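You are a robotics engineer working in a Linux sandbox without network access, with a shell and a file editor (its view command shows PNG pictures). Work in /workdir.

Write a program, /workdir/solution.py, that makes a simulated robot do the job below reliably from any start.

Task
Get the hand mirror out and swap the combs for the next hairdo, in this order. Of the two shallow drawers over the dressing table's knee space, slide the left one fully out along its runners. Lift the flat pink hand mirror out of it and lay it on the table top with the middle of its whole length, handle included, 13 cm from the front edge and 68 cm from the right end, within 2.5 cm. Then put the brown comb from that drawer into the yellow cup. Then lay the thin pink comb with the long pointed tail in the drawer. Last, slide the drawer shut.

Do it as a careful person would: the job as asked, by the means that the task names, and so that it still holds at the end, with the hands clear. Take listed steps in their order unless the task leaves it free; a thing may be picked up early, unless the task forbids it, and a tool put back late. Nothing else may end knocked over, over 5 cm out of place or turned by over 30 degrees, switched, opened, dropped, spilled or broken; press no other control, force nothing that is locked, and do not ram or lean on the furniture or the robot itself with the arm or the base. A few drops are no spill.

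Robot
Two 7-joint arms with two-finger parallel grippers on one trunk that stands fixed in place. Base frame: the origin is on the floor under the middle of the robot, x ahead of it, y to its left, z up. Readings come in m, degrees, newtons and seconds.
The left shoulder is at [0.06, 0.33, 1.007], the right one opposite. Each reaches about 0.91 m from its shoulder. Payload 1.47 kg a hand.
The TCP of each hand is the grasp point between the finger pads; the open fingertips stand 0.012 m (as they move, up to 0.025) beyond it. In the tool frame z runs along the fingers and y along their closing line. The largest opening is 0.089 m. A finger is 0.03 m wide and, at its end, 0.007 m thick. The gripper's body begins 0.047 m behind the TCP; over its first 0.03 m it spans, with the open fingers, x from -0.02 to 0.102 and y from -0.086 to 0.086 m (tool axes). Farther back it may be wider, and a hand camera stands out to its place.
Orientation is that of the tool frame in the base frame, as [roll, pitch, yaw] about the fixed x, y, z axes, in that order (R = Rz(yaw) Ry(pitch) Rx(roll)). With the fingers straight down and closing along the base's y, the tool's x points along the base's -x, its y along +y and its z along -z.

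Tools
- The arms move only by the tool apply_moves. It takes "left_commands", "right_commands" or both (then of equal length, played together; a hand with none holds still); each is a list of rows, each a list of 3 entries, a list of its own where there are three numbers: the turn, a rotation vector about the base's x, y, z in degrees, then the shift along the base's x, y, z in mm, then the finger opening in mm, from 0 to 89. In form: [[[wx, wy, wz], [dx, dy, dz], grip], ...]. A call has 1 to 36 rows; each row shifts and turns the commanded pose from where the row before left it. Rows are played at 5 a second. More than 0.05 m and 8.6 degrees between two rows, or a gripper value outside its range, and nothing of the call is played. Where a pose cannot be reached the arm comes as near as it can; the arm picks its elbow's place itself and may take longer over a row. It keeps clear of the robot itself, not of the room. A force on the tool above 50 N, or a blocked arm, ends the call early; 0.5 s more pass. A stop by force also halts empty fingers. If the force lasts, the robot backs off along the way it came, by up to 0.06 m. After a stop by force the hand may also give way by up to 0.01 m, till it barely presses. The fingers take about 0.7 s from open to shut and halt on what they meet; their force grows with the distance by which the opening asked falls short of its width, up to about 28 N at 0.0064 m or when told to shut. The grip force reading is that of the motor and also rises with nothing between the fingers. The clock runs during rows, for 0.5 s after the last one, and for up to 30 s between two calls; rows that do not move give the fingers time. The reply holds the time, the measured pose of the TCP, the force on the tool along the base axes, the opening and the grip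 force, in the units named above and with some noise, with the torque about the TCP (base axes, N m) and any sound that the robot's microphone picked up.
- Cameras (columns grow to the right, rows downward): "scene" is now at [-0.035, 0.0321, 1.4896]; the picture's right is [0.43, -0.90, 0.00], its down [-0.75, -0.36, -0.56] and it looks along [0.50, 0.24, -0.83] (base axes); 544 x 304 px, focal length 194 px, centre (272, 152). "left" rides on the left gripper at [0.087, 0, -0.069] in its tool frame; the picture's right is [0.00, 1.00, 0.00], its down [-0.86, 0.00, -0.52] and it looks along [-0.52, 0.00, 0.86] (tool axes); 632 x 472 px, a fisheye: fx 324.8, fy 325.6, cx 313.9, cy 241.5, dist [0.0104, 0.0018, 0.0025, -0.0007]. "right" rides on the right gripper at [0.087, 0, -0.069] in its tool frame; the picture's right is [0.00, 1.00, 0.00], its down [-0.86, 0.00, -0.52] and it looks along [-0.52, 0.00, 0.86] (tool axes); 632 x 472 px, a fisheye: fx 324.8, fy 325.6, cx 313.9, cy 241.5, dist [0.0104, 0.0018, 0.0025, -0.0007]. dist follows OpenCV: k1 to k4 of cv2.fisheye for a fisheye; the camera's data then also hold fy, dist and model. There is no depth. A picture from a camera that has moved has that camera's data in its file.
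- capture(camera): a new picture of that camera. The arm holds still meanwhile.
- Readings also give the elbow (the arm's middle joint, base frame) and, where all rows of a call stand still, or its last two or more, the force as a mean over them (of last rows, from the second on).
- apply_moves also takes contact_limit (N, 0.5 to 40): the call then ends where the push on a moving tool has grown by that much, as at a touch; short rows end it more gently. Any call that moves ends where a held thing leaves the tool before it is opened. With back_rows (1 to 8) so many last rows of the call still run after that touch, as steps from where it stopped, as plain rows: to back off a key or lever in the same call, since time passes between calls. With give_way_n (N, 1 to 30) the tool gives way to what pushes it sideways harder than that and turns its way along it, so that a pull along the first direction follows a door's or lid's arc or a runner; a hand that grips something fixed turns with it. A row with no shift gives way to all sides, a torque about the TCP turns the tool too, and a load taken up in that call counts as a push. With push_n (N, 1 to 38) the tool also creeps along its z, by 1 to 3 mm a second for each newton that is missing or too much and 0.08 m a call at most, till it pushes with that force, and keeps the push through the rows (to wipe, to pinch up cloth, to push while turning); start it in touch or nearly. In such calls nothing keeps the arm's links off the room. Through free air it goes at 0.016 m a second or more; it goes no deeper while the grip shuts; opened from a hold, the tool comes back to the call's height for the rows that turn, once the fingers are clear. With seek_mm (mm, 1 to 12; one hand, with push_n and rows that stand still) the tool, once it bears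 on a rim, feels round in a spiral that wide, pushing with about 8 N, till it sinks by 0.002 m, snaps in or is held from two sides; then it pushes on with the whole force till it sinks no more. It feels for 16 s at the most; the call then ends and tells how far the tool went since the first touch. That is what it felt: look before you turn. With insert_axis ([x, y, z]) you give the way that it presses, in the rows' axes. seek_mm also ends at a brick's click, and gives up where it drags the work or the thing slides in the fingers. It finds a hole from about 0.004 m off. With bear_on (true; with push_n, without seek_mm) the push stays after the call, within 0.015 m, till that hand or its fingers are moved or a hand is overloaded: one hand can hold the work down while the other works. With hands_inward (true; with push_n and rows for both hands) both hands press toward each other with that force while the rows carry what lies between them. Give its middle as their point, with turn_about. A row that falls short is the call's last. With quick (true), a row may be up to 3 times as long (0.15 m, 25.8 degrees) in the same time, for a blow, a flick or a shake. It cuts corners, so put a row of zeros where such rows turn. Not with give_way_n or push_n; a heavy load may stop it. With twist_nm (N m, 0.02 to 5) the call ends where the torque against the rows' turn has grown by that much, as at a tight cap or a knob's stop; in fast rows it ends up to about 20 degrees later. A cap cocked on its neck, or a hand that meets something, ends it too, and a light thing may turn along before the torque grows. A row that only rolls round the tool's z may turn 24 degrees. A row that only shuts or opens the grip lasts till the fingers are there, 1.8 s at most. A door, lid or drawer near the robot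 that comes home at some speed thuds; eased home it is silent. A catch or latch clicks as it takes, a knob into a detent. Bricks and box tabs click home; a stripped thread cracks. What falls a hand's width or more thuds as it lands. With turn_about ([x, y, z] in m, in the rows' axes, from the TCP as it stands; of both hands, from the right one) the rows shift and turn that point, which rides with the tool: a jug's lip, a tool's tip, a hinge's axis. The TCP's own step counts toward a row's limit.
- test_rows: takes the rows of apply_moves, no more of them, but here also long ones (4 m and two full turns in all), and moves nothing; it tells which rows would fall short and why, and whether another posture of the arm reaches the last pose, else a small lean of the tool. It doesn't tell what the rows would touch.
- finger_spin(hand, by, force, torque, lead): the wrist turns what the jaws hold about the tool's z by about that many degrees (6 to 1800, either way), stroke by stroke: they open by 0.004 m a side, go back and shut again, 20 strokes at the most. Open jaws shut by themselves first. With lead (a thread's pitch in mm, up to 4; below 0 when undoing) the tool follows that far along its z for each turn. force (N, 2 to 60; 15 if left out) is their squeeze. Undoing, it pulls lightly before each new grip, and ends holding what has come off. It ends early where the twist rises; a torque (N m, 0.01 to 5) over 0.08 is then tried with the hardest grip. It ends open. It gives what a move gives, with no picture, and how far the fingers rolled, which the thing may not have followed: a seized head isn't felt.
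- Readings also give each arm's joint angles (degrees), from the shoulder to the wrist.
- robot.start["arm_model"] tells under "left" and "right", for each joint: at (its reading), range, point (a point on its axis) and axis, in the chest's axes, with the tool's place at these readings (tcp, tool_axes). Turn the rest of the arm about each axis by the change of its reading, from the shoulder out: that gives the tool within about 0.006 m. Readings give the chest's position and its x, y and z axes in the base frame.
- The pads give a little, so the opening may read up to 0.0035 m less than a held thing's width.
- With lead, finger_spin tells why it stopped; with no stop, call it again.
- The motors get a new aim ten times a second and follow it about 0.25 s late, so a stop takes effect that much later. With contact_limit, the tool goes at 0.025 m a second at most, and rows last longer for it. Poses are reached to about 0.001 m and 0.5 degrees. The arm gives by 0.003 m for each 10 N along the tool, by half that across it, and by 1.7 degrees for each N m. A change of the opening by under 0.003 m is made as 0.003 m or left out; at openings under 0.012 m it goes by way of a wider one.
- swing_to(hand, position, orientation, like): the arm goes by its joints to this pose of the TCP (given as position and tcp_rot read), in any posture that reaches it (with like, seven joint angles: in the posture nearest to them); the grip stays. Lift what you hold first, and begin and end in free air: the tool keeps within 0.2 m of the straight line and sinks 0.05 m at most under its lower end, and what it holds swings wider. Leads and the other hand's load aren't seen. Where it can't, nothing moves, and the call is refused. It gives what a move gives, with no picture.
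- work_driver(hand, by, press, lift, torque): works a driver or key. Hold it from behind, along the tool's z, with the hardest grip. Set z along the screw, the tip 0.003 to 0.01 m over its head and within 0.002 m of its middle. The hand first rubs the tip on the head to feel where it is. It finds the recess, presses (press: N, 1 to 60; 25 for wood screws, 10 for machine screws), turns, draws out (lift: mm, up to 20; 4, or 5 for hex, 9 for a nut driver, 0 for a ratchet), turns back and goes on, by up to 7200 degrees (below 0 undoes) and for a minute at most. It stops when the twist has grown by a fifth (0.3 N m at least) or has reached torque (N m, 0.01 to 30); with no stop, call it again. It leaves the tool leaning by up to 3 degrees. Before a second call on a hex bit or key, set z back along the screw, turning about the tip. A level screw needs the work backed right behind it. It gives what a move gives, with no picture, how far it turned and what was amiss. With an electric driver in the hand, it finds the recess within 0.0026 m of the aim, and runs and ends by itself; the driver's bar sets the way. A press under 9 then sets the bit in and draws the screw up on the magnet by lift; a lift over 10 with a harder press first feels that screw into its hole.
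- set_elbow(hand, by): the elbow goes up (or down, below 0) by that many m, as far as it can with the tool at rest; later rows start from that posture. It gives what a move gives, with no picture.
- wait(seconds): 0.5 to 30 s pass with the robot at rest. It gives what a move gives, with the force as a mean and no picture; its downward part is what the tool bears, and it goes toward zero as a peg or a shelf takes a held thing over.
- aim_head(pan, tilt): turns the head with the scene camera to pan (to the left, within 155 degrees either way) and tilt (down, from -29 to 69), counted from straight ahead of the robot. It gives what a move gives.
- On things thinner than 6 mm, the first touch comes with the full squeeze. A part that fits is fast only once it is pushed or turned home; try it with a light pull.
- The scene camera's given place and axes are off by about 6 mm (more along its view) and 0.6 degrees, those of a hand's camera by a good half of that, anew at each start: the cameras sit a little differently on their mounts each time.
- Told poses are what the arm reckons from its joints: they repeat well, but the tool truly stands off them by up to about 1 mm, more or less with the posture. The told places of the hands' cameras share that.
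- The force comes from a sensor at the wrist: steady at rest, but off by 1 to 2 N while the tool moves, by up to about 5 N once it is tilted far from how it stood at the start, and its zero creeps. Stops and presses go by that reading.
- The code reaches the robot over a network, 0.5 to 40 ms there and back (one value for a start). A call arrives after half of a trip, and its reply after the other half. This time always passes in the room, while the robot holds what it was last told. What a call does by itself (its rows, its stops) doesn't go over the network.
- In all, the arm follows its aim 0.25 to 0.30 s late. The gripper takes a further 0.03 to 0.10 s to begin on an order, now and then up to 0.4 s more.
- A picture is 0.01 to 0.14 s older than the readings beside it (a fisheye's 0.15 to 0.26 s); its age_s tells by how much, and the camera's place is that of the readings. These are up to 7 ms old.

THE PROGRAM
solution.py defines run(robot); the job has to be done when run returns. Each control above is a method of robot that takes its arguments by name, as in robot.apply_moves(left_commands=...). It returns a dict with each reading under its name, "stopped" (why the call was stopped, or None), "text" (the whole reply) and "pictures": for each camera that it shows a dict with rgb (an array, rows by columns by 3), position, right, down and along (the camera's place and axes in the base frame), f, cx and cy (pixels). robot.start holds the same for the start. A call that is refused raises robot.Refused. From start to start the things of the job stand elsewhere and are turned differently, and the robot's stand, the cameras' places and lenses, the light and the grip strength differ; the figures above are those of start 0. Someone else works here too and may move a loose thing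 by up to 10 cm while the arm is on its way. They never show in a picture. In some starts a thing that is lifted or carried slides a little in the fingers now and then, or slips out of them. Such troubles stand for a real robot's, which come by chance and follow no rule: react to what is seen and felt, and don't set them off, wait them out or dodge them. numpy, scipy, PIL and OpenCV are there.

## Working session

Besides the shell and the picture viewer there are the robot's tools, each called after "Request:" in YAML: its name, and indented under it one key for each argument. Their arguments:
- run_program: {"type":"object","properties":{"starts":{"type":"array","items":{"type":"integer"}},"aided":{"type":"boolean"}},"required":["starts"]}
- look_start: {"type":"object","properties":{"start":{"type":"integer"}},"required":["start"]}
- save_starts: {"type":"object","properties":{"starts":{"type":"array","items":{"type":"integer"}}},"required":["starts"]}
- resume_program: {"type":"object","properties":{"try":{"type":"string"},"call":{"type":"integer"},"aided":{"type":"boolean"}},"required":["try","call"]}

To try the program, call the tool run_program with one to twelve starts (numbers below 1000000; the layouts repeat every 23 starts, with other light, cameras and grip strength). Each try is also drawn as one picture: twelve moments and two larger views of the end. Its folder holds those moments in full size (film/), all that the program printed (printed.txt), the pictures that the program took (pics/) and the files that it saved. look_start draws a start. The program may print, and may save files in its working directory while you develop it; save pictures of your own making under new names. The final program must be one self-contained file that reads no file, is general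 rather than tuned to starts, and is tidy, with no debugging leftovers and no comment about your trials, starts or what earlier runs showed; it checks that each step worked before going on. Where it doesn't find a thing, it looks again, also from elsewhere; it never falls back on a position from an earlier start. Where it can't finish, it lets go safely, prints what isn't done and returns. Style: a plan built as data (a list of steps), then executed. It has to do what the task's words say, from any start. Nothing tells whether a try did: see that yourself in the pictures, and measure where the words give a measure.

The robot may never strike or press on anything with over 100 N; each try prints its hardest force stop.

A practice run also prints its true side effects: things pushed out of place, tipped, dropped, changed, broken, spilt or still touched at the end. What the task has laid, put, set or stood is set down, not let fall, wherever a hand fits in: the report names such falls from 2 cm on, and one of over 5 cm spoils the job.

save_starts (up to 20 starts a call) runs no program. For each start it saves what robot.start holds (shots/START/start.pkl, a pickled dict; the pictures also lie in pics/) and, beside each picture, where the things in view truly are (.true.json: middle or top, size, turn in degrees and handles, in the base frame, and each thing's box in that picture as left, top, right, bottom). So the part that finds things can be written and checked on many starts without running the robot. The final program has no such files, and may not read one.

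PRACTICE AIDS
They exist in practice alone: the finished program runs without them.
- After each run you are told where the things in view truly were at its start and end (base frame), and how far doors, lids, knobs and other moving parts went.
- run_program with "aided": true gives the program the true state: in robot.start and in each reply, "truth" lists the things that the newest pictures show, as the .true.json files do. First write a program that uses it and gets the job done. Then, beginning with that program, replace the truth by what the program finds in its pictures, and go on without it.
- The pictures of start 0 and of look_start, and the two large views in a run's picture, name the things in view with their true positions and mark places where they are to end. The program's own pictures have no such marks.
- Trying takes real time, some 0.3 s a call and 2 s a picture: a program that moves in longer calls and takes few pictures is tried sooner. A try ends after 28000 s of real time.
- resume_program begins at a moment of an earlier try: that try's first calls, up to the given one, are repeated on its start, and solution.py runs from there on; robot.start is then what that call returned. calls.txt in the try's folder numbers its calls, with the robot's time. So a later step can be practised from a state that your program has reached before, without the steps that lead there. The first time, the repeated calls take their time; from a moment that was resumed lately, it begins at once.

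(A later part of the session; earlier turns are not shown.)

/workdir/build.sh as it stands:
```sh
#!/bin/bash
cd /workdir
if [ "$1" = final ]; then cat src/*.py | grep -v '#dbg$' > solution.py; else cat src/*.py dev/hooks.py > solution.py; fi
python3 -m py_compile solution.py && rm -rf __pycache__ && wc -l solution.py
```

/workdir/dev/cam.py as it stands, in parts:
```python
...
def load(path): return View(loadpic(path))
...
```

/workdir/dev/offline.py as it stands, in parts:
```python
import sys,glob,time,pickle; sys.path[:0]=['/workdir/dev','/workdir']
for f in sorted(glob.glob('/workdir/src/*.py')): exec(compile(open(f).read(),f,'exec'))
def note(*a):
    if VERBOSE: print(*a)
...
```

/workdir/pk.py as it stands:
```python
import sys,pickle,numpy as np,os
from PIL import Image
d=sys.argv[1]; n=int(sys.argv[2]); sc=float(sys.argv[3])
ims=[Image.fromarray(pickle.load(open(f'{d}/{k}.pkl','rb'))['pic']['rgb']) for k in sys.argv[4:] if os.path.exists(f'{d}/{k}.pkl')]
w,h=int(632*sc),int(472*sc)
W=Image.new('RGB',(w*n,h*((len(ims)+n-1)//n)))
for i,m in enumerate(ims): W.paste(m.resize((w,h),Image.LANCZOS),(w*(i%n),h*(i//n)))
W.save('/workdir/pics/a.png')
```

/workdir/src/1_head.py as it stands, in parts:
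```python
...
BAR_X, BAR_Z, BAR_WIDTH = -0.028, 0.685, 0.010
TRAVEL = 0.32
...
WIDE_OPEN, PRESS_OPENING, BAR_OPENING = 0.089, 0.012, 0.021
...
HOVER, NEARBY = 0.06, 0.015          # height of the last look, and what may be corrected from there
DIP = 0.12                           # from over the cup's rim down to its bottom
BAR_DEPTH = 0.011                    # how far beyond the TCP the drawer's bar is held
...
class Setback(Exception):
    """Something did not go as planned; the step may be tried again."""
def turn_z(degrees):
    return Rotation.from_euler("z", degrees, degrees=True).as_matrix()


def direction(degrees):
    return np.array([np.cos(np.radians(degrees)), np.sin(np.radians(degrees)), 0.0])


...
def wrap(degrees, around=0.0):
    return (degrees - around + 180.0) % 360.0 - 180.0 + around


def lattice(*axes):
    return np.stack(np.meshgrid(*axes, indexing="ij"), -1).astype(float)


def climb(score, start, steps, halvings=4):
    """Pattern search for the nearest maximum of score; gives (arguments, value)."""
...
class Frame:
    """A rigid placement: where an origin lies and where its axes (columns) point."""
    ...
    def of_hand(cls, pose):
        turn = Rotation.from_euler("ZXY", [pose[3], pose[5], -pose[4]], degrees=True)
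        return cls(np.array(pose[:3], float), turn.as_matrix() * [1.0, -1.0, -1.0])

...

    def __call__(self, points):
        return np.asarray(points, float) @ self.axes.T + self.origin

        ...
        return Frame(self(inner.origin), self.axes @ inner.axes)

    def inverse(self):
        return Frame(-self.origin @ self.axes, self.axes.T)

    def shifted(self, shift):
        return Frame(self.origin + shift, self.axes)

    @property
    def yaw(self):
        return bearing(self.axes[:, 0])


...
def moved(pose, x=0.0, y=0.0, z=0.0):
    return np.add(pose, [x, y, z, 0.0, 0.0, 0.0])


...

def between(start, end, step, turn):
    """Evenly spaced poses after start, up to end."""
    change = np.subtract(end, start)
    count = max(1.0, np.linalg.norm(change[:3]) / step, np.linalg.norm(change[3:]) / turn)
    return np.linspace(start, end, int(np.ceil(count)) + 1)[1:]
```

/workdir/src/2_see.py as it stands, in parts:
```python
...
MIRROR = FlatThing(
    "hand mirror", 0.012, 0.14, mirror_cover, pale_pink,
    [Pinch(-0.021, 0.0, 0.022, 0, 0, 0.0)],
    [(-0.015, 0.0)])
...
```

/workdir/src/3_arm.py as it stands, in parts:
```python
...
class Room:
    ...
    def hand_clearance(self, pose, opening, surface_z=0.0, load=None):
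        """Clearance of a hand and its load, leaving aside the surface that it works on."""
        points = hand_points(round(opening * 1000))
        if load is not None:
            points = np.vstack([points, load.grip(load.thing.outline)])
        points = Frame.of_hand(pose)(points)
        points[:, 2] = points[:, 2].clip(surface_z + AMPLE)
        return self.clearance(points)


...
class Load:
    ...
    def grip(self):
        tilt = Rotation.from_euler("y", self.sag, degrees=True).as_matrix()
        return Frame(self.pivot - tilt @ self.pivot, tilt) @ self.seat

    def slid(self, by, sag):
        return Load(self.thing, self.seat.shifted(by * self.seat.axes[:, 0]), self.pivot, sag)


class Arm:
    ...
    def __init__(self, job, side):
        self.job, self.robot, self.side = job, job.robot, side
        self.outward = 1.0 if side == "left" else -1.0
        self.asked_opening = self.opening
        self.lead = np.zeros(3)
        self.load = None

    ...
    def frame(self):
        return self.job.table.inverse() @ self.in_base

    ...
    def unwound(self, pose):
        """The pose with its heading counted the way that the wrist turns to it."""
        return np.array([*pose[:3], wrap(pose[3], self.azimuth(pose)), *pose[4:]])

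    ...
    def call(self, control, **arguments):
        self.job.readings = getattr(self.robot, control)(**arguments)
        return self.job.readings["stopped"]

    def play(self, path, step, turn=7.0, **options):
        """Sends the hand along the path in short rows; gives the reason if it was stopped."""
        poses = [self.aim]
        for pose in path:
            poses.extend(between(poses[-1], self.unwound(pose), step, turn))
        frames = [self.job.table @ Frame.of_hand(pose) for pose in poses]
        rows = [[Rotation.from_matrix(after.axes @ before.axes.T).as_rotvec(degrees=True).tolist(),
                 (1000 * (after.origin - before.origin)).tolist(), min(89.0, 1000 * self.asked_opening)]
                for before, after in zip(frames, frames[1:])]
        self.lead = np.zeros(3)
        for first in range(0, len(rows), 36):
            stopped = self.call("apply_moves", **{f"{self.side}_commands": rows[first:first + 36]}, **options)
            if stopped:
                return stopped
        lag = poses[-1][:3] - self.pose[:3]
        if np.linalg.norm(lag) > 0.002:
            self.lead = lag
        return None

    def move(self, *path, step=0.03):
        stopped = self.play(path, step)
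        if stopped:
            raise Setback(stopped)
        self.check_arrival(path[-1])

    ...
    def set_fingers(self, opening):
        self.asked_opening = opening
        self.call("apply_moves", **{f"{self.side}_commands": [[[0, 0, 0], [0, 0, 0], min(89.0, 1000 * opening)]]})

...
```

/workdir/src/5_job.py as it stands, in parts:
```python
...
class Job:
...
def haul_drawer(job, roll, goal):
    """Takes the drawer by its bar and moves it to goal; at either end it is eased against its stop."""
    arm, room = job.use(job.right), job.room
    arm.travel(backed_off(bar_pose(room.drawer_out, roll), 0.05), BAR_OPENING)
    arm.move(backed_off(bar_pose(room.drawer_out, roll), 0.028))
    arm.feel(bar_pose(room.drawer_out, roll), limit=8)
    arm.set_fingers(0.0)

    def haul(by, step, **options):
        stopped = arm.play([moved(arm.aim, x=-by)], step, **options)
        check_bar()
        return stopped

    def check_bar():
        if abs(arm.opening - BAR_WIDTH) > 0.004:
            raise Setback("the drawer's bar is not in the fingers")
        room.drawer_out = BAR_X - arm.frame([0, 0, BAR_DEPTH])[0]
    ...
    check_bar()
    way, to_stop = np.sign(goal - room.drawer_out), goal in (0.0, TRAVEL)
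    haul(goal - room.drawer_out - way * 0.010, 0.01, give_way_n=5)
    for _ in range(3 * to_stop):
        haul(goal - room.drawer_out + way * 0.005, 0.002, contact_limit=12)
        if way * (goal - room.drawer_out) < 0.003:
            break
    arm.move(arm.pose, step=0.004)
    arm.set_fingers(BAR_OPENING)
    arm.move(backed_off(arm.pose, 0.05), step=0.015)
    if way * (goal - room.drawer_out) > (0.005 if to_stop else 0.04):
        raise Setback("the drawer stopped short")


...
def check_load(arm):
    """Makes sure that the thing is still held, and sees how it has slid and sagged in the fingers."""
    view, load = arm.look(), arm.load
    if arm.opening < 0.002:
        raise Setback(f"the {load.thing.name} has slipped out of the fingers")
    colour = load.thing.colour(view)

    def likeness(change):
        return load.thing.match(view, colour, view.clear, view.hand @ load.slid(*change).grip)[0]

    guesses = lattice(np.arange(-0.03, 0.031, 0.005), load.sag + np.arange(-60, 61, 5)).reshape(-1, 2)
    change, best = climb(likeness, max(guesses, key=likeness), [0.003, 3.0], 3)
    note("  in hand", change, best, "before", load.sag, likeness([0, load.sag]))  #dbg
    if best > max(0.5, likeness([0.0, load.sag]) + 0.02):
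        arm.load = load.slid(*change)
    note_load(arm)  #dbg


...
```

```bash
cd /workdir; cat > ed.py <<'E'
def sub(f,old,new,n=1):
    p='/workdir/src/'+f; s=open(p).read(); assert old in s,(f,old[:60]); open(p,'w').write(s.replace(old,new) if n==0 else s.replace(old,new,n))
def cut(f,a,b,new):
    p='/workdir/src/'+f; s=open(p).read(); i=s.index(a); j=s.index(b,i) if b else len(s); open(p,'w').write(s[:i]+new+s[j:])
H,S,A,P,J='1_head.py','2_see.py','3_arm.py','4_plan.py','5_job.py'
E
python3 -B - <<'E'
from ed import *
cut(H,'        turn = Rotation.from_euler("ZXY", [pose[3]','    def __call__','''        tilt = Rotation.from_rotvec([pose[5], -pose[4], 0.0], degrees=True).as_matrix()
        return cls(np.array(pose[:3], float), turn_z(pose[3]) @ tilt * [1.0, -1.0, -1.0])

    def hand_pose(self):
        turn = Rotation.from_matrix(self.axes * [1.0, -1.0, -1.0])
        heading = 2 * np.degrees(np.arctan2(*turn.as_quat()[2:]))
        roll, back, _ = (Rotation.from_matrix(turn_z(-heading)) * turn).as_rotvec(degrees=True)
        return np.array([*self.origin, wrap(heading), -back, roll])

''')
cut(H,'def between(',None,'''def between(start, end, step, turn):
    """Evenly spaced poses after start, up to end; the fingers' direction changes the shortest way."""
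    def with_tilt_turned(pose, sense):
        return np.array([*pose[:4], *turn_z(sense * pose[3])[:2, :2] @ pose[4:]])

    first, last = with_tilt_turned(start, 1), with_tilt_turned(end, 1)
    count = max(1.0, np.linalg.norm((last - first)[:3]) / step, np.linalg.norm((last - first)[3:]) / turn)
    return [with_tilt_turned(pose, -1) for pose in np.linspace(first, last, int(np.ceil(count)) + 1)[1:]]


''')
sub(H,'''    return Rotation.from_euler("z", degrees, degrees=True).as_matrix()
''','''    cos, sin = np.cos(np.radians(degrees)), np.sin(np.radians(degrees))
    return np.array([[cos, -sin, 0.0], [sin, cos, 0.0], [0.0, 0.0, 1.0]])
''')
sub(H,"    return np.array([np.cos(np.radians(degrees)), np.sin(np.radians(degrees)), 0.0])","    return turn_z(degrees)[:, 0]")
cut(A,'    def play(','    def move(','''    def play(self, path, step, turn=6.5, start=None, **options):
        """Sends the hand along the path in short rows; gives the reason if it was stopped.

        Rows count from the commanded pose: give it as start while a force holds the hand back from it.
        """
        poses = [self.pose if start is None else start]
        for pose in path:
            poses.extend(between(poses[-1], self.unwound(pose), step, turn))
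        frames = [self.job.table @ Frame.of_hand(pose) for pose in poses]
        rows = [[Rotation.from_matrix(after.axes @ before.axes.T).as_rotvec(degrees=True).tolist(),
                 (1000 * (after.origin - before.origin)).tolist(), min(89.0, 1000 * self.asked_opening)]
                for before, after in zip(frames, frames[1:])]
        for first in range(0, len(rows), 36):
            stopped = self.call("apply_moves", **{f"{self.side}_commands": rows[first:first + 36]}, **options)
            if stopped:
                return stopped
        return None

''')
sub(A,"        self.lead = np.zeros(3)\n","")
cut(A,'    @property\n    def aim','    @property\n    def parking','')
sub(A,"points = np.vstack([points, load.grip(load.thing.outline)])","points = np.vstack([points, load.seat(load.thing.outline), load.grip(load.thing.outline)])")
cut(J,'    def haul(by','    arm.set_fingers(BAR_OPENING)','''    aim = arm.pose

    def check_bar():
        if abs(arm.opening - BAR_WIDTH) > 0.004:
            raise Setback("the drawer's bar is not in the fingers")
        room.drawer_out = BAR_X - arm.frame([0, 0, BAR_DEPTH])[0]
        note("  drawer out", room.drawer_out)  #dbg

    def haul(beyond_goal, step, **options):
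        target = moved(aim, x=room.drawer_out - goal - way * beyond_goal)
        stopped = arm.play([target], step, start=aim, **options)
        check_bar()
        return arm.pose if stopped else target

    check_bar()
    way, to_stop = np.sign(goal - room.drawer_out), goal in (0.0, TRAVEL)
    aim = haul(-0.010, 0.01, give_way_n=5)
    for _ in range(3 if to_stop else 0):
        aim = haul(0.005, 0.002, contact_limit=12)
        if way * (goal - room.drawer_out) < 0.004:
            break
    arm.play([arm.pose], 0.004, start=aim)
''')
sub(J,"    arm.set_fingers(0.0)\n\n    aim","    arm.set_fingers(0.0)\n    aim")
sub(J,"(0.005 if to_stop else 0.04)","(0.006 if to_stop else 0.04)")
cut(J,'    guesses = lattice(np.arange(-0.03','    note_load','''    guesses = lattice(np.arange(-0.03, 0.031, 0.005), np.arange(-70, 41, 5)).reshape(-1, 2)
    (slip, sag), best = climb(likeness, max(guesses, key=likeness), [0.003, 3.0], 3)
    note("  in hand", slip, sag, best, "before", load.sag, likeness([0, load.sag]))  #dbg
    if best > max(0.5, likeness([0.0, load.sag]) + 0.02):
        arm.load = load.slid(slip, min(sag, MIRROR_SAG) if load.thing is MIRROR else sag)
''')
sub(H,"DIP = 0.12 ","MIRROR_SAG = -32                     # the mirror's head may sink this far while it is held\nDIP = 0.12 ")
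E
./build.sh
```

```text
1205 solution.py
```

Request:
run_program:
  starts: [22]
  aided: true

```text
start 22: the program ran to its end; ended at 370 s after 222 calls; force stops 0; side effects: none; picture: runs/015_start22/film.png
truly, at the start (base frame, m): left shallow drawer middle [0.764, 0.082, 0.665], slid to 0.0 (shut 0.0, open 0.32); dressing table front strip top [0.73, -0.3, 0.76], turned -90.0 degrees; plastic cup middle [0.684, 0.041, 0.81], turned 5.0 degrees; pink tail comb middle [0.708, 0.256, 0.762], turned -92.0 degrees; tablet power button middle [0.51, 0.423, 0.951], slid to -0.0 (shut 0.0, open 0.001); grey tablet middle [0.455, 0.425, 0.856], turned -40.0 degrees; tray release button middle [0.397, 0.322, 0.74], slid to -0.0 (shut 0.0, open 0.006); grey tablet stand middle [0.452, 0.421, 0.813], turned -40.0 degrees
truly, at the end (base frame, m): left shallow drawer middle [0.444, 0.082, 0.665], slid to 0.32 (shut 0.0, open 0.32); hand mirror middle [0.73, -0.204, 0.766], turned -61.0 degrees; comb middle [0.419, 0.073, 0.652], turned 90.0 degrees; plastic cup middle [0.684, 0.041, 0.81], turned 5.0 degrees; pink tail comb middle [0.708, 0.256, 0.762], turned -92.0 degrees; left shallow drawer tray top [0.502, 0.082, 0.65], turned -90.0 degrees; tablet power button middle [0.51, 0.423, 0.951], slid to -0.0 (shut 0.0, open 0.001); tray release button middle [0.397, 0.322, 0.74], slid to -0.0 (shut 0.0, open 0.006); nail brush middle [0.635, 0.082, 0.667], turned -90.0 degrees; grey tablet middle [0.455, 0.425, 0.856], turned -40.0 degrees; grey tablet stand middle [0.452, 0.421, 0.813], turned -40.0 degrees; white teddy bear middle [0.771, 0.535, 0.816]; high chair tray middle [0.399, 0.478, 0.741], slid to 0.0 (shut 0.0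, open 0.07); pink silk peony middle [0.86, 0.63, 0.937], turned -63.0 degrees; cream heart pot middle [0.885, 0.608, 0.914], turned -90.0 degrees; right little drawer middle [0.876, 0.535, 0.806], slid to 0.0 (shut 0.0, open 0.052)
truly, parts that move: left shallow drawer slides from 0 (shut) to 320 (open) mm: 0 at the start, 0 to 320 on the way, 320 at the end; tablet power button slides from 0 (shut) to 1 (open) mm: -0 at the start, -0 to -0 on the way, -0 at the end; tray release button slides from 0 (shut) to 6 (open) mm: -0 at the start, -0 to -0 on the way, -0 at the end; high chair tray slides from 0 (shut) to 70 (open) mm: 0 at the start, 0 to 0 on the way, 0 at the end; right little drawer slides from 0 (shut) to 52 (open) mm: 0 at the start, 0 to 0 on the way, 0 at the end; middle little drawer slides from 0 (shut) to 52 (open) mm: 0 at the start, 0 to 0 on the way, 0 at the end; right shallow drawer slides from 0 (shut) to 320 (open) mm: 0 at the start, 0 to 0 on the way, 0 at the end
put the brown comb into the yellow cup: the comb did not reach the cup's bottom
put the brown comb into the yellow cup: the brown comb is not between the fingers
put the brown comb into the yellow cup: the comb did not reach the cup's bottom
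put the brown comb into the yellow cup: the comb did not reach the cup's bottom
Not done: put the brown comb into the yellow cup; lay the tail comb in the drawer; slide the drawer shut.
```

```bash
cd /workdir; ./L start22 "STEP put the brown"
```

```text
/workdir/runs/015_start22
STEP put the brown comb into the yellow cup
60 capture left | hand mirror [0.1323 -0.2837 0.766 ] -61.0 0 | comb [-0.0534 0.0018 0.652 ] -85.0 0 | pink tail comb [0.1091 0.1763 0.762 ] -92.0 0 | plastic cup [0.0857 -0.0388 0.81 ] 5.0 0
 cup [0.0853 -0.047 ] 0.8991035 0.0016916018
61 r t114.8 [-0.1685 -0.0007 0.8794] [-180. 0. -0.] F [0.2, 0.2, 0.3] o 0.0888 0.2 q [11, 27, 42, 104, -21, 57, -118] ez 1.25 
63 capture right | hand mirror [0.1323 -0.2837 0.766 ] -61.0 0 | comb [-0.0534 0.0018 0.652 ] -85.0 0 | pink tail comb [0.1091 0.1763 0.762 ] -92.0 0 | plastic cup [0.0857 -0.0388 0.81 ] 5.0 0
 find brown comb [-0.051 0. 0.652] -84.6 likeness 0.85 contrast 0.73
 action Slide right [-0.0578 0. 0.682 0. 45. 0. ] None [-0.045 0. 0. ]
64 r t118.5 [-0.1692 -0.0009 0.879 ] [-180. 0. -0.] F [-0.1, 0.1, 0.2] o 0.0116 0.1 q [11, 27, 42, 104, -21, 57, -118] ez 1.25 
65 r t125.0 [-0.0995 -0.0004 0.7311] [-0. 45. 0.] F [0.1, 0.9, -1.5] o 0.0116 0.1 q [68, 42, -21, 110, -85, 21, 134] ez 1.19 
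67 capture right | hand mirror [0.1323 -0.2837 0.766 ] -61.0 0 | comb [-0.0534 0.0018 0.652 ] -85.0 0 | pink tail comb [0.1091 0.1763 0.762 ] -92.0 0 | plastic cup [0.0857 -0.0388 0.81 ] 5.0 0
 find brown comb [-0.0547 0.006 0.652 ] -84.6 likeness 0.80 contrast 0.84
 action Slide right [-0.0615 0.006 0.682 0. 45. 0. ] None [-0.045 0. 0. ]
68 r t128.1 [-0.1038 0.0054 0.7322] [-0. 45. 0.] F [0.2, 1.1, -1.3] o 0.0116 0.0 q [68, 42, -21, 110, -84, 23, 134] ez 1.19 
69 r t131.1 [-0.0614 0.0055 0.6896] [-0. 45. 0.] F [-0.1, 0.9, -1.4] o 0.0116 0.0 q [64, 52, -21, 100, -85, 19, 134] ez 1.15 lim5 
70 r t133.1 [-0.0612 0.0065 0.6827] [-0. 45. 0.] F [0.2, 1.1, -1.0] o 0.0116 0.0 q [63, 53, -21, 99, -86, 19, 135] ez 1.14 lim3 TOUCH8
71 r t136.1 [-0.1071 0.0054 0.7109] [-0. 45. 0.] F [0.0, 1.0, -1.5] o 0.0116 0.0 q [68, 45, -20, 109, -86, 22, 138] ez 1.18 
 action Grasp right [-0.1049 0.0608 0.6715 95.4 0. 0. ] Pinch(along=-0.055, across=0.0, width=0.04, heading=180, lean=0, cost=0.0) None
72 r t140.1 [-0.1054 0.0621 0.7318] [95. 0. -0.] F [-0.6, 0.0, 0.1] o 0.0116 0.0 q [24, 56, 33, 81, -34, 53, -29] ez 1.13 
73 r t141.2 [-0.1056 0.0621 0.7315] [95. 0. -0.] F [-0.2, 0.0, 0.2] o 0.0556 0.0 q [24, 56, 33, 81, -34, 53, -29] ez 1.13 
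75 capture right | hand mirror [0.1323 -0.2837 0.766 ] -61.0 0 | comb [-0.0944 0.0007 0.652 ] -85.0 0 | pink tail comb [0.1091 0.1763 0.762 ] -92.0 0 | plastic cup [0.0857 -0.0388 0.81 ] 5.0 0
 find brown comb [-0.096 -0.0022 0.652 ] 95.4 likeness 0.83 contrast 0.89
 action Grasp right [-0.1012 0.0525 0.6715 95.4 0. 0. ] Pinch(along=0.055, across=0.0, width=0.04, heading=0, lean=0, cost=0.0) None
76 r t144.3 [-0.1013 0.0523 0.707 ] [95. 0. 0.] F [-0.4, 0.1, 0.2] o 0.0556 0.0 q [23, 58, 32, 81, -35, 51, -30] ez 1.12 
77 r t146.1 [-0.1003 0.0521 0.6774] [95. 0. -0.] F [0.0, 0.0, 0.4] o 0.0556 0.1 q [25, 62, 30, 80, -36, 48, -29] ez 1.10 lim3 
78 r t147.7 [-0.1012 0.0521 0.6728] [95. 0. -0.] F [-0.4, -0.2, 0.8] o 0.0556 0.0 q [25, 62, 30, 80, -36, 48, -29] ez 1.10 lim3 TOUCH5
 touch True [-0.0001 -0.0004 0.0013 0.05 0. -0.1 ]
79 r t148.4 [-0.1008 0.0518 0.6749] [95. 0. -0.] F [-0.1, -0.1, 0.1] o 0.0556 0.0 q [25, 62, 30, 80, -36, 48, -29] ez 1.10 
80 r t149.4 [-0.1012 0.0518 0.675 ] [95. 0. -0.] F [-0.3, 0.1, 0.1] o 0.04 27.5 q [25, 62, 30, 80, -36, 48, -29] ez 1.10 
81 r t151.3 [-0.1014 0.0518 0.7342] [95. -0. -0.] F [-0.4, -0.2, -0.5] o 0.04 28.1 q [23, 55, 32, 82, -34, 53, -30] ez 1.14 
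83 capture right | hand mirror [0.1323 -0.2837 0.766 ] -61.0 0 | comb [-0.0964 -0.0003 0.712 ] -85.0 0 | pink tail comb [0.1091 0.1763 0.762 ] -92.0 0 | plastic cup [0.0857 -0.0388 0.81 ] 5.0 0
 in hand 0.0050000000000000044 5.75 0.677578695199323 before 0.0 0.6090681503579043
 load est [-0.0963 0.0024 0.7082] sag 5.75 true [-0.0964 -0.0003 0.712 ] 0
85 capture left | hand mirror [0.1323 -0.2837 0.766 ] -61.0 0 | comb [-0.0964 -0.0003 0.712 ] -85.0 0 | pink tail comb [0.1091 0.1763 0.762 ] -92.0 0 | plastic cup [0.0857 -0.0388 0.81 ] 5.0 0
 cup [0.0847 -0.047 ] 0.89706296 0.0026127947
 dip right [0.0839 -0.0475 0.9063 30.3619 74.25 0. ]
86 r t160.9 [0.0825 -0.0479 1.0265] [31. 75. -0.] F [1.1, 2.0, -1.3] o 0.04 27.6 q [72, 48, -66, 108, -30, -44, 63] ez 1.19 
88 capture right | hand mirror [0.1323 -0.2837 0.766 ] -61.0 0 | comb [0.0897 -0.0448 0.97 ] -149.0 75 | pink tail comb [0.1091 0.1763 0.762 ] -92.0 0 | plastic cup [0.0857 -0.0388 0.81 ] 5.0 0
 in hand -0.005749999999999994 -9.5 0.746063587406197 before 5.75 0.703150058251694
 load est [0.0806 -0.0497 0.9702] sag -9.5 true [0.0897 -0.0448 0.97 ] 75
90 capture left | hand mirror [0.1323 -0.2837 0.766 ] -61.0 0 | comb [0.0897 -0.0448 0.97 ] -149.0 75 | pink tail comb [0.1091 0.1763 0.762 ] -92.0 0 | plastic cup [0.0857 -0.0388 0.81 ] 5.0 0
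 cup [0.0853 -0.047 ] 0.8972945 0.0019121238
 dip right [0.0846 -0.0474 0.9063 30.3418 89.5 0. ]
91 r t164.6 [0.0845 -0.0471 1.0268] [30. 89. 0.] F [1.0, 2.5, -1.3] o 0.04 27.5 q [73, 62, -67, 108, -4, -58, 57] ez 1.13 
93 capture right | hand mirror [0.1323 -0.2837 0.766 ] -61.0 0 | comb [0.1037 -0.0357 0.974 ] -156.0 89 | pink tail comb [0.1091 0.1763 0.762 ] -92.0 0 | plastic cup [0.0857 -0.0388 0.81 ] 5.0 0
 in hand 6.938893903907228e-18 -10.0 0.6850554277962225 before -9.5 0.6814835043751236
 load est [0.0946 -0.0408 0.9713] sag -9.5 true [0.1037 -0.0357 0.974 ] 89
95 capture left | hand mirror [0.1323 -0.2837 0.766 ] -61.0 0 | comb [0.1037 -0.0357 0.974 ] -156.0 89 | pink tail comb [0.1091 0.1763 0.762 ] -92.0 0 | plastic cup [0.0857 -0.0388 0.81 ] 5.0 0
 cup [0.0853 -0.047 ] 0.8940897 0.0020185278
 dip right [0.0846 -0.0474 0.9063 30.3418 89.5 0. ]
96 r t167.7 [0.0846 -0.0471 1.0262] [30. 90. -0.] F [0.8, 2.5, -1.2] o 0.04 28.2 q [73, 63, -67, 108, -3, -59, 56] ez 1.12 
97 r t170.1 [0.0853 -0.0482 0.9996] [30. 90. -0.] F [0.8, 2.3, -0.3] o 0.04 27.8 q [72, 66, -64, 108, 0, -60, 55] ez 1.11 lim2 TOUCH9
 dipped True [0.0008 -0.0008 0.0933 -0.0571 0.303 -0.0544]
99 capture left | hand mirror [0.1323 -0.2837 0.766 ] -61.0 0 | comb [0.1047 -0.0367 0.947 ] -107.0 90 | pink tail comb [0.1091 0.1763 0.762 ] -92.0 0 | plastic cup [0.0857 -0.0388 0.81 ] 5.0 0
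 cup [0.0853 -0.0467] 0.8645713 0.0019583646
101 capture right | hand mirror [0.1323 -0.2837 0.766 ] -61.0 0 | comb [0.1047 -0.0367 0.947 ] -111.0 90 | pink tail comb [0.1091 0.1763 0.762 ] -92.0 0 | plastic cup [0.0857 -0.0388 0.81 ] 5.0 0
SETBACK the comb did not reach the cup's bottom
104 r t175.8 [0.0843 -0.0477 1.0291] [30. 90. -0.] F [0.9, 2.3, -1.3] o 0.04 28.1 q [73, 61, -66, 108, -3, -58, 55] ez 1.13 
105 r t183.1 [-0.1789 0.0579 0.7091] [90. -0. -0.] F [-0.2, 0.1, 0.1] o 0.04 27.7 q [42, 46, 12, 97, -14, 39, -28] ez 1.18 
107 capture right | hand mirror [0.1323 -0.2837 0.766 ] -61.0 0 | comb [-0.1794 0.0045 0.685 ] -90.0 0 | pink tail comb [0.1091 0.1763 0.762 ] -92.0 0 | plastic cup [0.0857 -0.0388 0.81 ] 5.0 0
 in hand 0.0050000000000000044 2.25 0.4452618586661272 before -9.5 0.3951761439059012
 load est [-0.179 0.0018 0.6958] sag -9.5 true [-0.1794 0.0045 0.685 ] 0
108 r t185.2 [-0.1798 0.0571 0.7088] [90. -0. -0.] F [-0.3, -0.1, -0.1] o 0.04 27.6 q [42, 45, 12, 98, -14, 39, -28] ez 1.18 
109 r t187.5 [-0.1798 0.0558 0.6775] [90. -0. -0.] F [-0.3, -0.1, 0.2] o 0.04 27.7 q [42, 49, 11, 96, -15, 36, -28] ez 1.16 lim6 
110 r t189.2 [-0.1794 0.0557 0.675 ] [90. -0. -0.] F [-0.4, 0.1, 0.4] o 0.04 28.0 q [42, 50, 11, 96, -15, 35, -28] ez 1.16 lim4 TOUCH5
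 laid True [0.0006 -0. 0.0013 -0.05 -0. -0.1 ]
111 r t190.1 [-0.1803 0.0559 0.675 ] [90. -0. -0.] F [-0.3, 0.1, 0.0] o 0.056 0.0 q [42, 50, 11, 97, -15, 35, -28] ez 1.16 
112 r t191.7 [-0.1801 0.055 0.7344] [90. -0. -0.] F [-0.3, -0.1, -0.3] o 0.056 0.1 q [41, 42, 13, 99, -14, 41, -29] ez 1.19 
STEP put the brown comb into the yellow cup
113 r t195.9 [-0.0197 -0.4497 1.0499] [0. 35. 0.] F [0.1, 1.1, -1.3] o 0.056 0.1 q [16, -15, -20, 133, -4, 27, -2] ez 1.30 
114 r t197.0 [-0.0196 -0.4502 1.05 ] [0. 35. 0.] F [0.1, 0.8, -1.2] o 0.0888 0.0 q [16, -15, -20, 133, -5, 27, -2] ez 1.30 
115 swing r t198.6 [-0.0201 -0.45 1.0499] [0. 35. 0.] F [-0.3, 0.5, -1.1] o 0.0888 0.0 q [-23, -15, 17, 133, 16, 28, -16] ez 1.30 
117 capture left | hand mirror [0.1323 -0.2837 0.766 ] -61.0 0 | comb [-0.1794 0.0035 0.652 ] -90.0 0 | pink tail comb [0.1091 0.1763 0.762 ] -92.0 0 | plastic cup [0.0857 -0.0388 0.81 ] 5.0 0
 cup [0.0845 -0.047 ] 0.9006716 0.0017321174
118 r t206.1 [-0.1687 -0.0007 0.8786] [-180. -0. -0.] F [-0.3, -0.3, 0.0] o 0.0888 0.0 q [11, 26, 42, 105, -21, 57, -118] ez 1.25 
120 capture right | hand mirror [0.1323 -0.2837 0.766 ] -61.0 0 | comb [-0.1794 0.0035 0.652 ] -90.0 0 | pink tail comb [0.1091 0.1763 0.762 ] -92.0 0 | plastic cup [0.0857 -0.0388 0.81 ] 5.0 0
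 find brown comb [-0.1777 0.0015 0.652 ] -90.0 likeness 0.88 contrast 0.77
 action Grasp right [-0.1777 0.0565 0.6715 90. 0. 0. ] Pinch(along=-0.055, across=0.0, width=0.04, heading=180, lean=0, cost=0.0) None
121 r t209.0 [-0.1691 -0.0011 0.8786] [180. -0. -0.] F [-0.2, 0.0, 0.2] o 0.056 0.2 q [11, 26, 42, 105, -21, 56, -118] ez 1.25 
122 r t212.4 [-0.1773 0.0563 0.7322] [90. -0. -0.] F [-0.1, -0.1, 0.2] o 0.056 0.1 q [37, 44, 18, 98, -18, 42, -26] ez 1.18 
124 capture right | hand mirror [0.1323 -0.2837 0.766 ] -61.0 0 | comb [-0.1794 0.0035 0.652 ] -90.0 0 | pink tail comb [0.1091 0.1763 0.762 ] -92.0 0 | plastic cup [0.0857 -0.0388 0.81 ] 5.0 0
 find brown comb [-0.1815 0.0015 0.652 ] 90.0 likeness 0.73 contrast 0.75
 action Grasp right [-0.1815 0.0565 0.6715 90. 0. 0. ] Pinch(along=0.055, across=0.0, width=0.04, heading=0, lean=0, cost=0.0) None
125 r t215.4 [-0.1807 0.0562 0.7068] [90. 0. 0.] F [-0.1, 0.1, 0.2] o 0.056 0.1 q [37, 46, 17, 98, -19, 39, -25] ez 1.17 
126 r t217.2 [-0.1819 0.0568 0.677 ] [90. 0. 0.] F [-0.3, 0.0, 0.4] o 0.056 0.1 q [38, 50, 16, 97, -20, 36, -25] ez 1.16 lim3 
127 r t218.9 [-0.1818 0.0561 0.6725] [90. 0. -0.] F [-0.4, -0.3, 0.5] o 0.056 0.0 q [38, 50, 16, 96, -21, 36, -24] ez 1.15 lim3 TOUCH6
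 touch True [-0.0003 -0.0004 0.001 0.15 0.2 -0. ]
128 r t219.7 [-0.1817 0.0563 0.6748] [90. -0. 0.] F [-0.2, -0.1, 0.1] o 0.056 0.1 q [39, 50, 16, 96, -20, 37, -24] ez 1.16 
129 r t221.0 [-0.1812 0.0564 0.6751] [90. -0. -0.] F [0.4, -0.8, 2.6] o 0.0 22.5 q [39, 50, 16, 96, -21, 36, -24] ez 1.15 
SETBACK the brown comb is not between the fingers
132 r t224.1 [-0.1806 0.0566 0.6758] [90. -0. -0.] F [1.6, -0.4, 3.3] o 0.014 0.1 q [39, 50, 15, 96, -21, 36, -24] ez 1.16 
133 r t225.4 [-0.1831 0.0557 0.7144] [90. -0. -0.] F [-0.2, 0.1, 0.0] o 0.014 0.2 q [38, 45, 17, 98, -19, 40, -25] ez 1.18 
STEP put the brown comb into the yellow cup
134 r t229.6 [-0.0191 -0.4491 1.0487] [0. 35. 0.] F [-0.2, 0.8, -1.0] o 0.014 0.2 q [11, -15, -16, 133, -2, 27, -4] ez 1.30 
135 r t231.0 [-0.019 -0.4494 1.049 ] [0. 35. 0.] F [-0.2, 0.6, -1.3] o 0.0888 0.0 q [11, -15, -16, 133, -2, 27, -4] ez 1.30 
136 swing r t232.4 [-0.0202 -0.4499 1.0496] [-0. 35. 0.] F [0.3, 1.0, -1.0] o 0.0888 0.1 q [-23, -15, 17, 133, 16, 28, -16] ez 1.30 
138 capture left | hand mirror [0.1323 -0.2837 0.766 ] -61.0 0 | comb [-0.1245 0.0407 0.652 ] -91.0 0 | pink tail comb [0.1091 0.1763 0.762 ] -92.0 0 | plastic cup [0.0857 -0.0388 0.81 ] 5.0 0
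 cup [0.0853 -0.047 ] 0.90023696 0.001874212
139 r t240.0 [-0.1693 -0.0007 0.879 ] [-180. -0. -0.] F [-0.1, -0.3, 0.3] o 0.0888 0.1 q [11, 27, 42, 104, -21, 57, -118] ez 1.25 
141 capture right | hand mirror [0.1323 -0.2837 0.766 ] -61.0 0 | comb [-0.1245 0.0407 0.652 ] -91.0 0 | pink tail comb [0.1091 0.1763 0.762 ] -92.0 0 | plastic cup [0.0857 -0.0388 0.81 ] 5.0 0
 find brown comb [-0.123 0.0405 0.652 ] -90.6 likeness 0.88 contrast 0.78
 action Grasp right [-0.1236 -0.0145 0.6715 -90.6 0. 0. ] Pinch(along=0.055, across=0.0, width=0.04, heading=0, lean=0, cost=0.0) None
142 r t242.9 [-0.1691 -0.001 0.8789] [-180. -0. 0.] F [-0.3, -0.2, 0.0] o 0.0556 0.0 q [11, 27, 42, 105, -21, 57, -118] ez 1.25 
143 r t250.7 [-0.1297 -0.0116 0.7527] [-52. 0. -0.] F [-0.4, -0.3, 0.1] o 0.0556 0.0 q [48, 36, -5, 104, 4, 40, 94] ez 1.21 
144 r t252.5 [-0.122 -0.0137 0.7315] [-90. 0. -0.] F [-0.1, 0.0, 0.2] o 0.0556 0.0 q [54, 40, -12, 102, 12, 39, 126] ez 1.20 
146 capture right | hand mirror [0.1323 -0.2837 0.766 ] -61.0 0 | comb [-0.1245 0.0407 0.652 ] -91.0 0 | pink tail comb [0.1091 0.1763 0.762 ] -92.0 0 | plastic cup [0.0857 -0.0388 0.81 ] 5.0 0
 find brown comb [-0.1207 0.0435 0.652 ] 89.4 likeness 0.87 contrast 0.89
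 action Grasp right [-0.1213 -0.0115 0.6715 269.4 0. 0. ] Pinch(along=-0.055, across=0.0, width=0.04, heading=180, lean=0, cost=0.0) None
147 r t255.5 [-0.1215 -0.0106 0.7071] [-91. 0. 0.] F [-0.2, 0.0, 0.1] o 0.0556 0.1 q [54, 44, -11, 101, 12, 36, 126] ez 1.18 
148 r t257.2 [-0.1218 -0.0118 0.6774] [-91. 0. 0.] F [-0.1, -0.2, -0.2] o 0.0556 0.0 q [54, 47, -10, 100, 13, 34, 126] ez 1.17 lim3 
149 r t259.0 [-0.1211 -0.0115 0.6725] [-91. 0. -0.] F [-0.5, -0.3, 0.9] o 0.0556 0.1 q [53, 48, -10, 99, 14, 34, 126] ez 1.16 lim3 TOUCH6
 touch True [0.0002 -0. 0.001 0.0498 0.1 -0.2 ]
150 r t259.8 [-0.1217 -0.0116 0.6749] [-91. 0. -0.] F [0.0, 0.0, 0.2] o 0.0556 0.1 q [53, 48, -10, 100, 14, 34, 126] ez 1.16 
151 r t260.9 [-0.1224 -0.0122 0.6748] [-91. 0. -0.] F [-0.1, -0.4, 0.5] o 0.04 27.8 q [53, 48, -10, 100, 14, 34, 126] ez 1.17 
152 r t262.7 [-0.1215 -0.0122 0.734 ] [-91. 0. -0.] F [-0.2, 0.1, -0.1] o 0.04 27.8 q [54, 40, -12, 102, 12, 40, 126] ez 1.20 
154 capture right | hand mirror [0.1323 -0.2837 0.766 ] -61.0 0 | comb [-0.1215 0.0417 0.711 ] -91.0 0 | pink tail comb [0.1091 0.1763 0.762 ] -92.0 0 | plastic cup [0.0857 -0.0388 0.81 ] 5.0 0
 in hand -0.0027499999999999938 8.5 0.6788594029667534 before 0.0 0.6462971193107422
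 load est [-0.121 0.0395 0.7042] sag 8.5 true [-0.1215 0.0417 0.711 ] 0
156 capture left | hand mirror [0.1323 -0.2837 0.766 ] -61.0 0 | comb [-0.1215 0.0417 0.711 ] -91.0 0 | pink tail comb [0.1091 0.1763 0.762 ] -92.0 0 | plastic cup [0.0857 -0.0388 0.81 ] 5.0 0
 cup [0.0853 -0.047 ] 0.9031202 0.00221317
 dip right [0.085 -0.0471 0.9095 30.3418 71.5 0. ]
157 r t272.7 [0.0854 -0.047 1.0305] [30. 72. 0.] F [0.7, 1.8, -1.0] o 0.04 27.7 q [51, 30, -31, 110, -20, -32, 30] ez 1.24 
159 capture right | hand mirror [0.1323 -0.2837 0.766 ] -61.0 0 | comb [0.0887 -0.0448 0.971 ] 30.0 71 | pink tail comb [0.1091 0.1763 0.762 ] -92.0 0 | plastic cup [0.0857 -0.0388 0.81 ] 5.0 0
 in hand 6.938893903907228e-18 7.25 0.6377134080118337 before 8.5 0.6352526758961964
 load est [0.0951 -0.0404 0.972 ] sag 8.5 true [0.0887 -0.0448 0.971 ] 71
161 capture left | hand mirror [0.1323 -0.2837 0.766 ] -61.0 0 | comb [0.0887 -0.0448 0.971 ] 30.0 71 | pink tail comb [0.1091 0.1763 0.762 ] -92.0 0 | plastic cup [0.0857 -0.0388 0.81 ] 5.0 0
 cup [0.0853 -0.047 ] 0.8947839 0.0018769713
 dip right [0.085 -0.0471 0.9095 30.3418 71.5 0. ]
162 r t275.9 [0.0853 -0.0473 1.0292] [31. 71. -0.] F [0.9, 1.9, -1.3] o 0.04 28.2 q [52, 30, -31, 111, -20, -32, 29] ez 1.24 
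163 r t278.2 [0.0852 -0.0478 1.0025] [30. 71. -0.] F [1.2, 1.9, -0.8] o 0.04 27.9 q [52, 34, -31, 111, -17, -35, 28] ez 1.23 lim2 TOUCH9
 dipped True [0.0002 -0.0006 0.093 0.093 -0.1998 -0.1264]
165 capture left | hand mirror [0.1323 -0.2837 0.766 ] -61.0 0 | comb [0.0887 -0.0468 0.943 ] 31.0 71 | pink tail comb [0.1091 0.1763 0.762 ] -92.0 0 | plastic cup [0.0857 -0.0388 0.81 ] 5.0 0
 cup [0.0853 -0.0467] 0.8892817 0.0020363147
167 capture right | hand mirror [0.1323 -0.2837 0.766 ] -61.0 0 | comb [0.0887 -0.0468 0.943 ] 31.0 71 | pink tail comb [0.1091 0.1763 0.762 ] -92.0 0 | plastic cup [0.0857 -0.0388 0.81 ] 5.0 0
SETBACK the comb did not reach the cup's bottom
170 r t283.9 [0.0853 -0.0465 1.0331] [31. 71. -0.] F [1.0, 1.9, -1.4] o 0.04 28.2 q [51, 30, -30, 110, -19, -31, 28] ez 1.24 
171 r t290.0 [-0.1807 0.05 0.7238] [90. 0. -0.] F [-0.1, 0.1, -0.2] o 0.04 27.7 q [41, 42, 13, 100, -14, 39, -28] ez 1.19 
173 capture right | hand mirror [0.1323 -0.2837 0.766 ] -61.0 0 | comb [-0.1804 -0.0055 0.701 ] 90.0 0 | pink tail comb [0.1091 0.1763 0.762 ] -92.0 0 | plastic cup [0.0857 -0.0388 0.81 ] 5.0 0
 in hand -0.005749999999999994 15.0 0.524975042621171 before 8.5 0.5083692197215155
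 load est [-0.1809 -0.0019 0.694 ] sag 8.5 true [-0.1804 -0.0055 0.701 ] 0
174 r t292.1 [-0.1796 0.0509 0.7246] [90. 0. 0.] F [-0.2, 0.0, -0.2] o 0.04 27.8 q [40, 43, 13, 99, -14, 39, -29] ez 1.19 
175 r t295.2 [-0.1804 0.0523 0.6771] [90. -0. 0.] F [-0.3, -0.3, 0.0] o 0.04 27.6 q [42, 49, 12, 97, -15, 36, -28] ez 1.16 lim6 
176 r t296.8 [-0.1797 0.0535 0.6751] [90. -0. -0.] F [-0.4, 0.2, 0.8] o 0.04 28.4 q [42, 49, 12, 97, -15, 35, -28] ez 1.16 lim4 TOUCH5
 laid True [0.0003 0.0013 0.0014 -0.0498 -0.2 -0.1 ]
177 r t297.9 [-0.1806 0.0524 0.6753] [90. -0. -0.] F [-0.1, 0.1, 0.0] o 0.056 0.2 q [42, 49, 12, 97, -15, 35, -28] ez 1.16 
178 r t299.5 [-0.1809 0.0518 0.7351] [90. -0. -0.] F [-0.2, -0.1, 0.0] o 0.056 0.0 q [40, 42, 14, 99, -14, 41, -29] ez 1.19 
STEP put the brown comb into the yellow cup
179 r t303.7 [-0.0188 -0.4499 1.051 ] [0. 35. 0.] F [0.3, 1.0, -0.9] o 0.056 0.0 q [15, -15, -20, 133, -5, 27, -2] ez 1.30 
180 r t304.9 [-0.0189 -0.4492 1.0498] [0. 35. -0.] F [0.2, 0.7, -1.1] o 0.0888 0.1 q [15, -15, -19, 133, -5, 27, -2] ez 1.30 
181 swing r t306.4 [-0.0196 -0.4499 1.0492] [0. 35. 0.] F [0.0, 0.8, -1.0] o 0.0888 0.0 q [-23, -15, 17, 132, 16, 28, -16] ez 1.30 
183 capture left | hand mirror [0.1323 -0.2837 0.766 ] -61.0 0 | comb [-0.1804 -0.0025 0.652 ] 90.0 0 | pink tail comb [0.1091 0.1763 0.762 ] -92.0 0 | plastic cup [0.0857 -0.0388 0.81 ] 5.0 0
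 cup [0.0853 -0.047 ] 0.9003944 0.0017349775
184 r t314.1 [-0.1694 -0.0005 0.8813] [180. 0. -0.] F [0.0, -0.1, 0.1] o 0.0888 0.0 q [11, 26, 42, 104, -20, 57, -118] ez 1.25 
186 capture right | hand mirror [0.1323 -0.2837 0.766 ] -61.0 0 | comb [-0.1804 -0.0025 0.652 ] 90.0 0 | pink tail comb [0.1091 0.1763 0.762 ] -92.0 0 | plastic cup [0.0857 -0.0388 0.81 ] 5.0 0
 find brown comb [-0.1792 -0.0045 0.652 ] 90.0 likeness 0.88 contrast 0.76
 action Grasp right [-0.1792 0.0505 0.6715 90. 0. 0. ] Pinch(along=0.055, across=0.0, width=0.04, heading=0, lean=0, cost=0.0) None
187 r t317.0 [-0.1695 -0.0012 0.8818] [180. 0. -0.] F [0.1, -0.2, 0.2] o 0.056 0.0 q [11, 26, 42, 104, -20, 57, -118] ez 1.25 
188 r t320.4 [-0.179 0.0514 0.7319] [90. -0. 0.] F [0.1, 0.3, 0.4] o 0.056 0.1 q [37, 43, 18, 99, -18, 42, -26] ez 1.19 
190 capture right | hand mirror [0.1323 -0.2837 0.766 ] -61.0 0 | comb [-0.1804 -0.0025 0.652 ] 90.0 0 | pink tail comb [0.1091 0.1763 0.762 ] -92.0 0 | plastic cup [0.0857 -0.0388 0.81 ] 5.0 0
 find brown comb [-0.183 -0.003 0.652] -89.4 likeness 0.69 contrast 0.70
 action Grasp right [-0.1836 0.052 0.6715 90.6 0. 0. ] Pinch(along=-0.055, across=0.0, width=0.04, heading=180, lean=0, cost=0.0) None
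191 r t323.4 [-0.1834 0.0519 0.7072] [91. 0. 0.] F [-0.2, -0.1, 0.1] o 0.056 0.0 q [37, 46, 17, 99, -19, 38, -26] ez 1.18 
192 r t325.1 [-0.1835 0.0517 0.6769] [91. -0. -0.] F [-0.1, 0.0, 0.2] o 0.056 0.2 q [38, 49, 16, 98, -21, 36, -25] ez 1.16 lim3 
193 r t326.7 [-0.1834 0.0519 0.6727] [91. -0. -0.] F [-0.2, -0.3, 0.6] o 0.056 0.2 q [38, 50, 15, 98, -21, 35, -25] ez 1.16 lim3 TOUCH5
 touch True [0.0001 -0.0001 0.0012 0.0502 -0.1 -0.2 ]
194 r t327.5 [-0.1833 0.0521 0.6751] [91. 0. -0.] F [-0.2, 0.0, 0.0] o 0.056 0.1 q [38, 50, 15, 98, -21, 35, -25] ez 1.16 
195 r t329.2 [-0.1833 0.0526 0.675 ] [91. 0. 0.] F [0.0, 0.6, 2.1] o 0.04 27.5 q [38, 50, 16, 98, -21, 36, -25] ez 1.16 
196 r t331.1 [-0.1837 0.0516 0.7347] [91. 0. 0.] F [-0.3, 0.1, 0.0] o 0.04 27.8 q [36, 42, 18, 100, -18, 41, -26] ez 1.19 
198 capture right | hand mirror [0.1323 -0.2837 0.766 ] -61.0 0 | comb [-0.1834 -0.0035 0.712 ] 91.0 0 | pink tail comb [0.1091 0.1763 0.762 ] -92.0 0 | plastic cup [0.0857 -0.0388 0.81 ] 5.0 0
 in hand 0.0050000000000000044 -34.25 0.5246303658978553 before 0.0 0.5220570330433897
 load est [-0.1831 -0.0033 0.7127] sag 0.0 true [-0.1834 -0.0035 0.712 ] 0
200 capture left | hand mirror [0.1323 -0.2837 0.766 ] -61.0 0 | comb [-0.1834 -0.0035 0.712 ] 91.0 0 | pink tail comb [0.1091 0.1763 0.762 ] -92.0 0 | plastic cup [0.0857 -0.0388 0.81 ] 5.0 0
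 cup [0.0847 -0.047 ] 0.90103453 0.001841246
 dip right [0.0842 -0.0473 0.9091 30.3619 80. 0. ]
201 r t340.3 [0.0832 -0.0456 1.0298] [31. 80. -0.] F [1.0, 2.3, -1.2] o 0.04 28.0 q [74, 54, -68, 109, -20, -50, 60] ez 1.17 
203 capture right | hand mirror [0.1323 -0.2837 0.766 ] -61.0 0 | comb [0.0947 -0.0408 0.972 ] 32.0 80 | pink tail comb [0.1091 0.1763 0.762 ] -92.0 0 | plastic cup [0.0857 -0.0388 0.81 ] 5.0 0
 in hand -0.001999999999999994 8.5 0.622438168566125 before 0.0 0.5969262422638828
 load est [0.1011 -0.0365 0.9731] sag 8.5 true [0.0947 -0.0408 0.972 ] 80
205 capture left | hand mirror [0.1323 -0.2837 0.766 ] -61.0 0 | comb [0.0947 -0.0408 0.972 ] 32.0 80 | pink tail comb [0.1091 0.1763 0.762 ] -92.0 0 | plastic cup [0.0857 -0.0388 0.81 ] 5.0 0
 cup [0.0853 -0.047 ] 0.8959841 0.0022411998
 dip right [0.0851 -0.0471 0.9102 30.3418 71.5 0. ]
206 r t343.8 [0.0842 -0.047 1.0304] [30. 72. -0.] F [0.9, 1.9, -1.3] o 0.04 28.2 q [71, 44, -64, 106, -37, -40, 66] ez 1.20 
207 r t346.1 [0.0853 -0.0481 1.0029] [30. 72. -0.] F [0.9, 2.1, -0.5] o 0.04 27.6 q [71, 49, -64, 107, -33, -43, 65] ez 1.18 lim2 TOUCH9
 dipped True [0.0002 -0.001 0.0927 0.036 0.2 -0.0414]
209 capture left | hand mirror [0.1323 -0.2837 0.766 ] -61.0 0 | comb [0.0887 -0.0458 0.944 ] 31.0 72 | pink tail comb [0.1091 0.1763 0.762 ] -92.0 0 | plastic cup [0.0857 -0.0388 0.81 ] 5.0 0
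 cup [0.0847 -0.0467] 0.8857861 0.0032913187
211 capture right | hand mirror [0.1323 -0.2837 0.766 ] -61.0 0 | comb [0.0887 -0.0458 0.944 ] 31.0 72 | pink tail comb [0.1091 0.1763 0.762 ] -92.0 0 | plastic cup [0.0857 -0.0388 0.81 ] 5.0 0
SETBACK the comb did not reach the cup's bottom
214 r t351.8 [0.0853 -0.0472 1.0325] [30. 72. -0.] F [1.1, 1.9, -1.3] o 0.04 27.6 q [70, 44, -64, 106, -38, -40, 66] ez 1.20 
215 r t359.3 [-0.1806 0.0524 0.7258] [90. -0. -0.] F [-0.1, 0.1, 0.1] o 0.04 27.8 q [30, 46, 26, 98, -28, 43, -20] ez 1.18 
217 capture right | hand mirror [0.1323 -0.2837 0.766 ] -61.0 0 | comb [-0.1804 -0.0035 0.703 ] 90.0 0 | pink tail comb [0.1091 0.1763 0.762 ] -92.0 0 | plastic cup [0.0857 -0.0388 0.81 ] 5.0 0
 in hand -0.005749999999999994 14.25 0.5264729197142625 before 8.5 0.49569252380591433
 load est [-0.1809 0.0056 0.6924] sag 14.25 true [-0.1804 -0.0035 0.703 ] 0
218 r t361.6 [-0.1803 0.0429 0.7369] [90. 0. -0.] F [-0.1, 0.0, -0.2] o 0.04 28.1 q [28, 43, 27, 101, -27, 42, -21] ez 1.19 
219 r t365.6 [-0.1799 0.0473 0.6781] [90. 0. -0.] F [-0.3, -0.2, 0.2] o 0.04 28.0 q [31, 51, 23, 98, -30, 37, -19] ez 1.16 lim6 
220 r t367.3 [-0.1794 0.048 0.6752] [90. 0. -0.] F [-0.2, -0.1, 0.6] o 0.04 27.0 q [31, 51, 23, 98, -30, 37, -19] ez 1.15 lim4 TOUCH6
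 laid True [0.0006 0.0008 0.0015 0.2498 0.2 -0.1 ]
221 r t368.2 [-0.1806 0.0473 0.6752] [90. -0. -0.] F [-0.2, 0.0, 0.1] o 0.056 0.1 q [32, 51, 23, 97, -30, 38, -19] ez 1.15 
222 r t369.8 [-0.1807 0.0472 0.7343] [90. -0. -0.] F [-0.2, -0.1, -0.1] o 0.056 0.1 q [29, 44, 26, 100, -27, 43, -21] ez 1.19 
cpu 18.530111442
```

```bash
cd /workdir
python3 pk.py runs/015_start22 3 0.75 v159 v167 v165 v083 v198 v190
```

```text
(no output)
```

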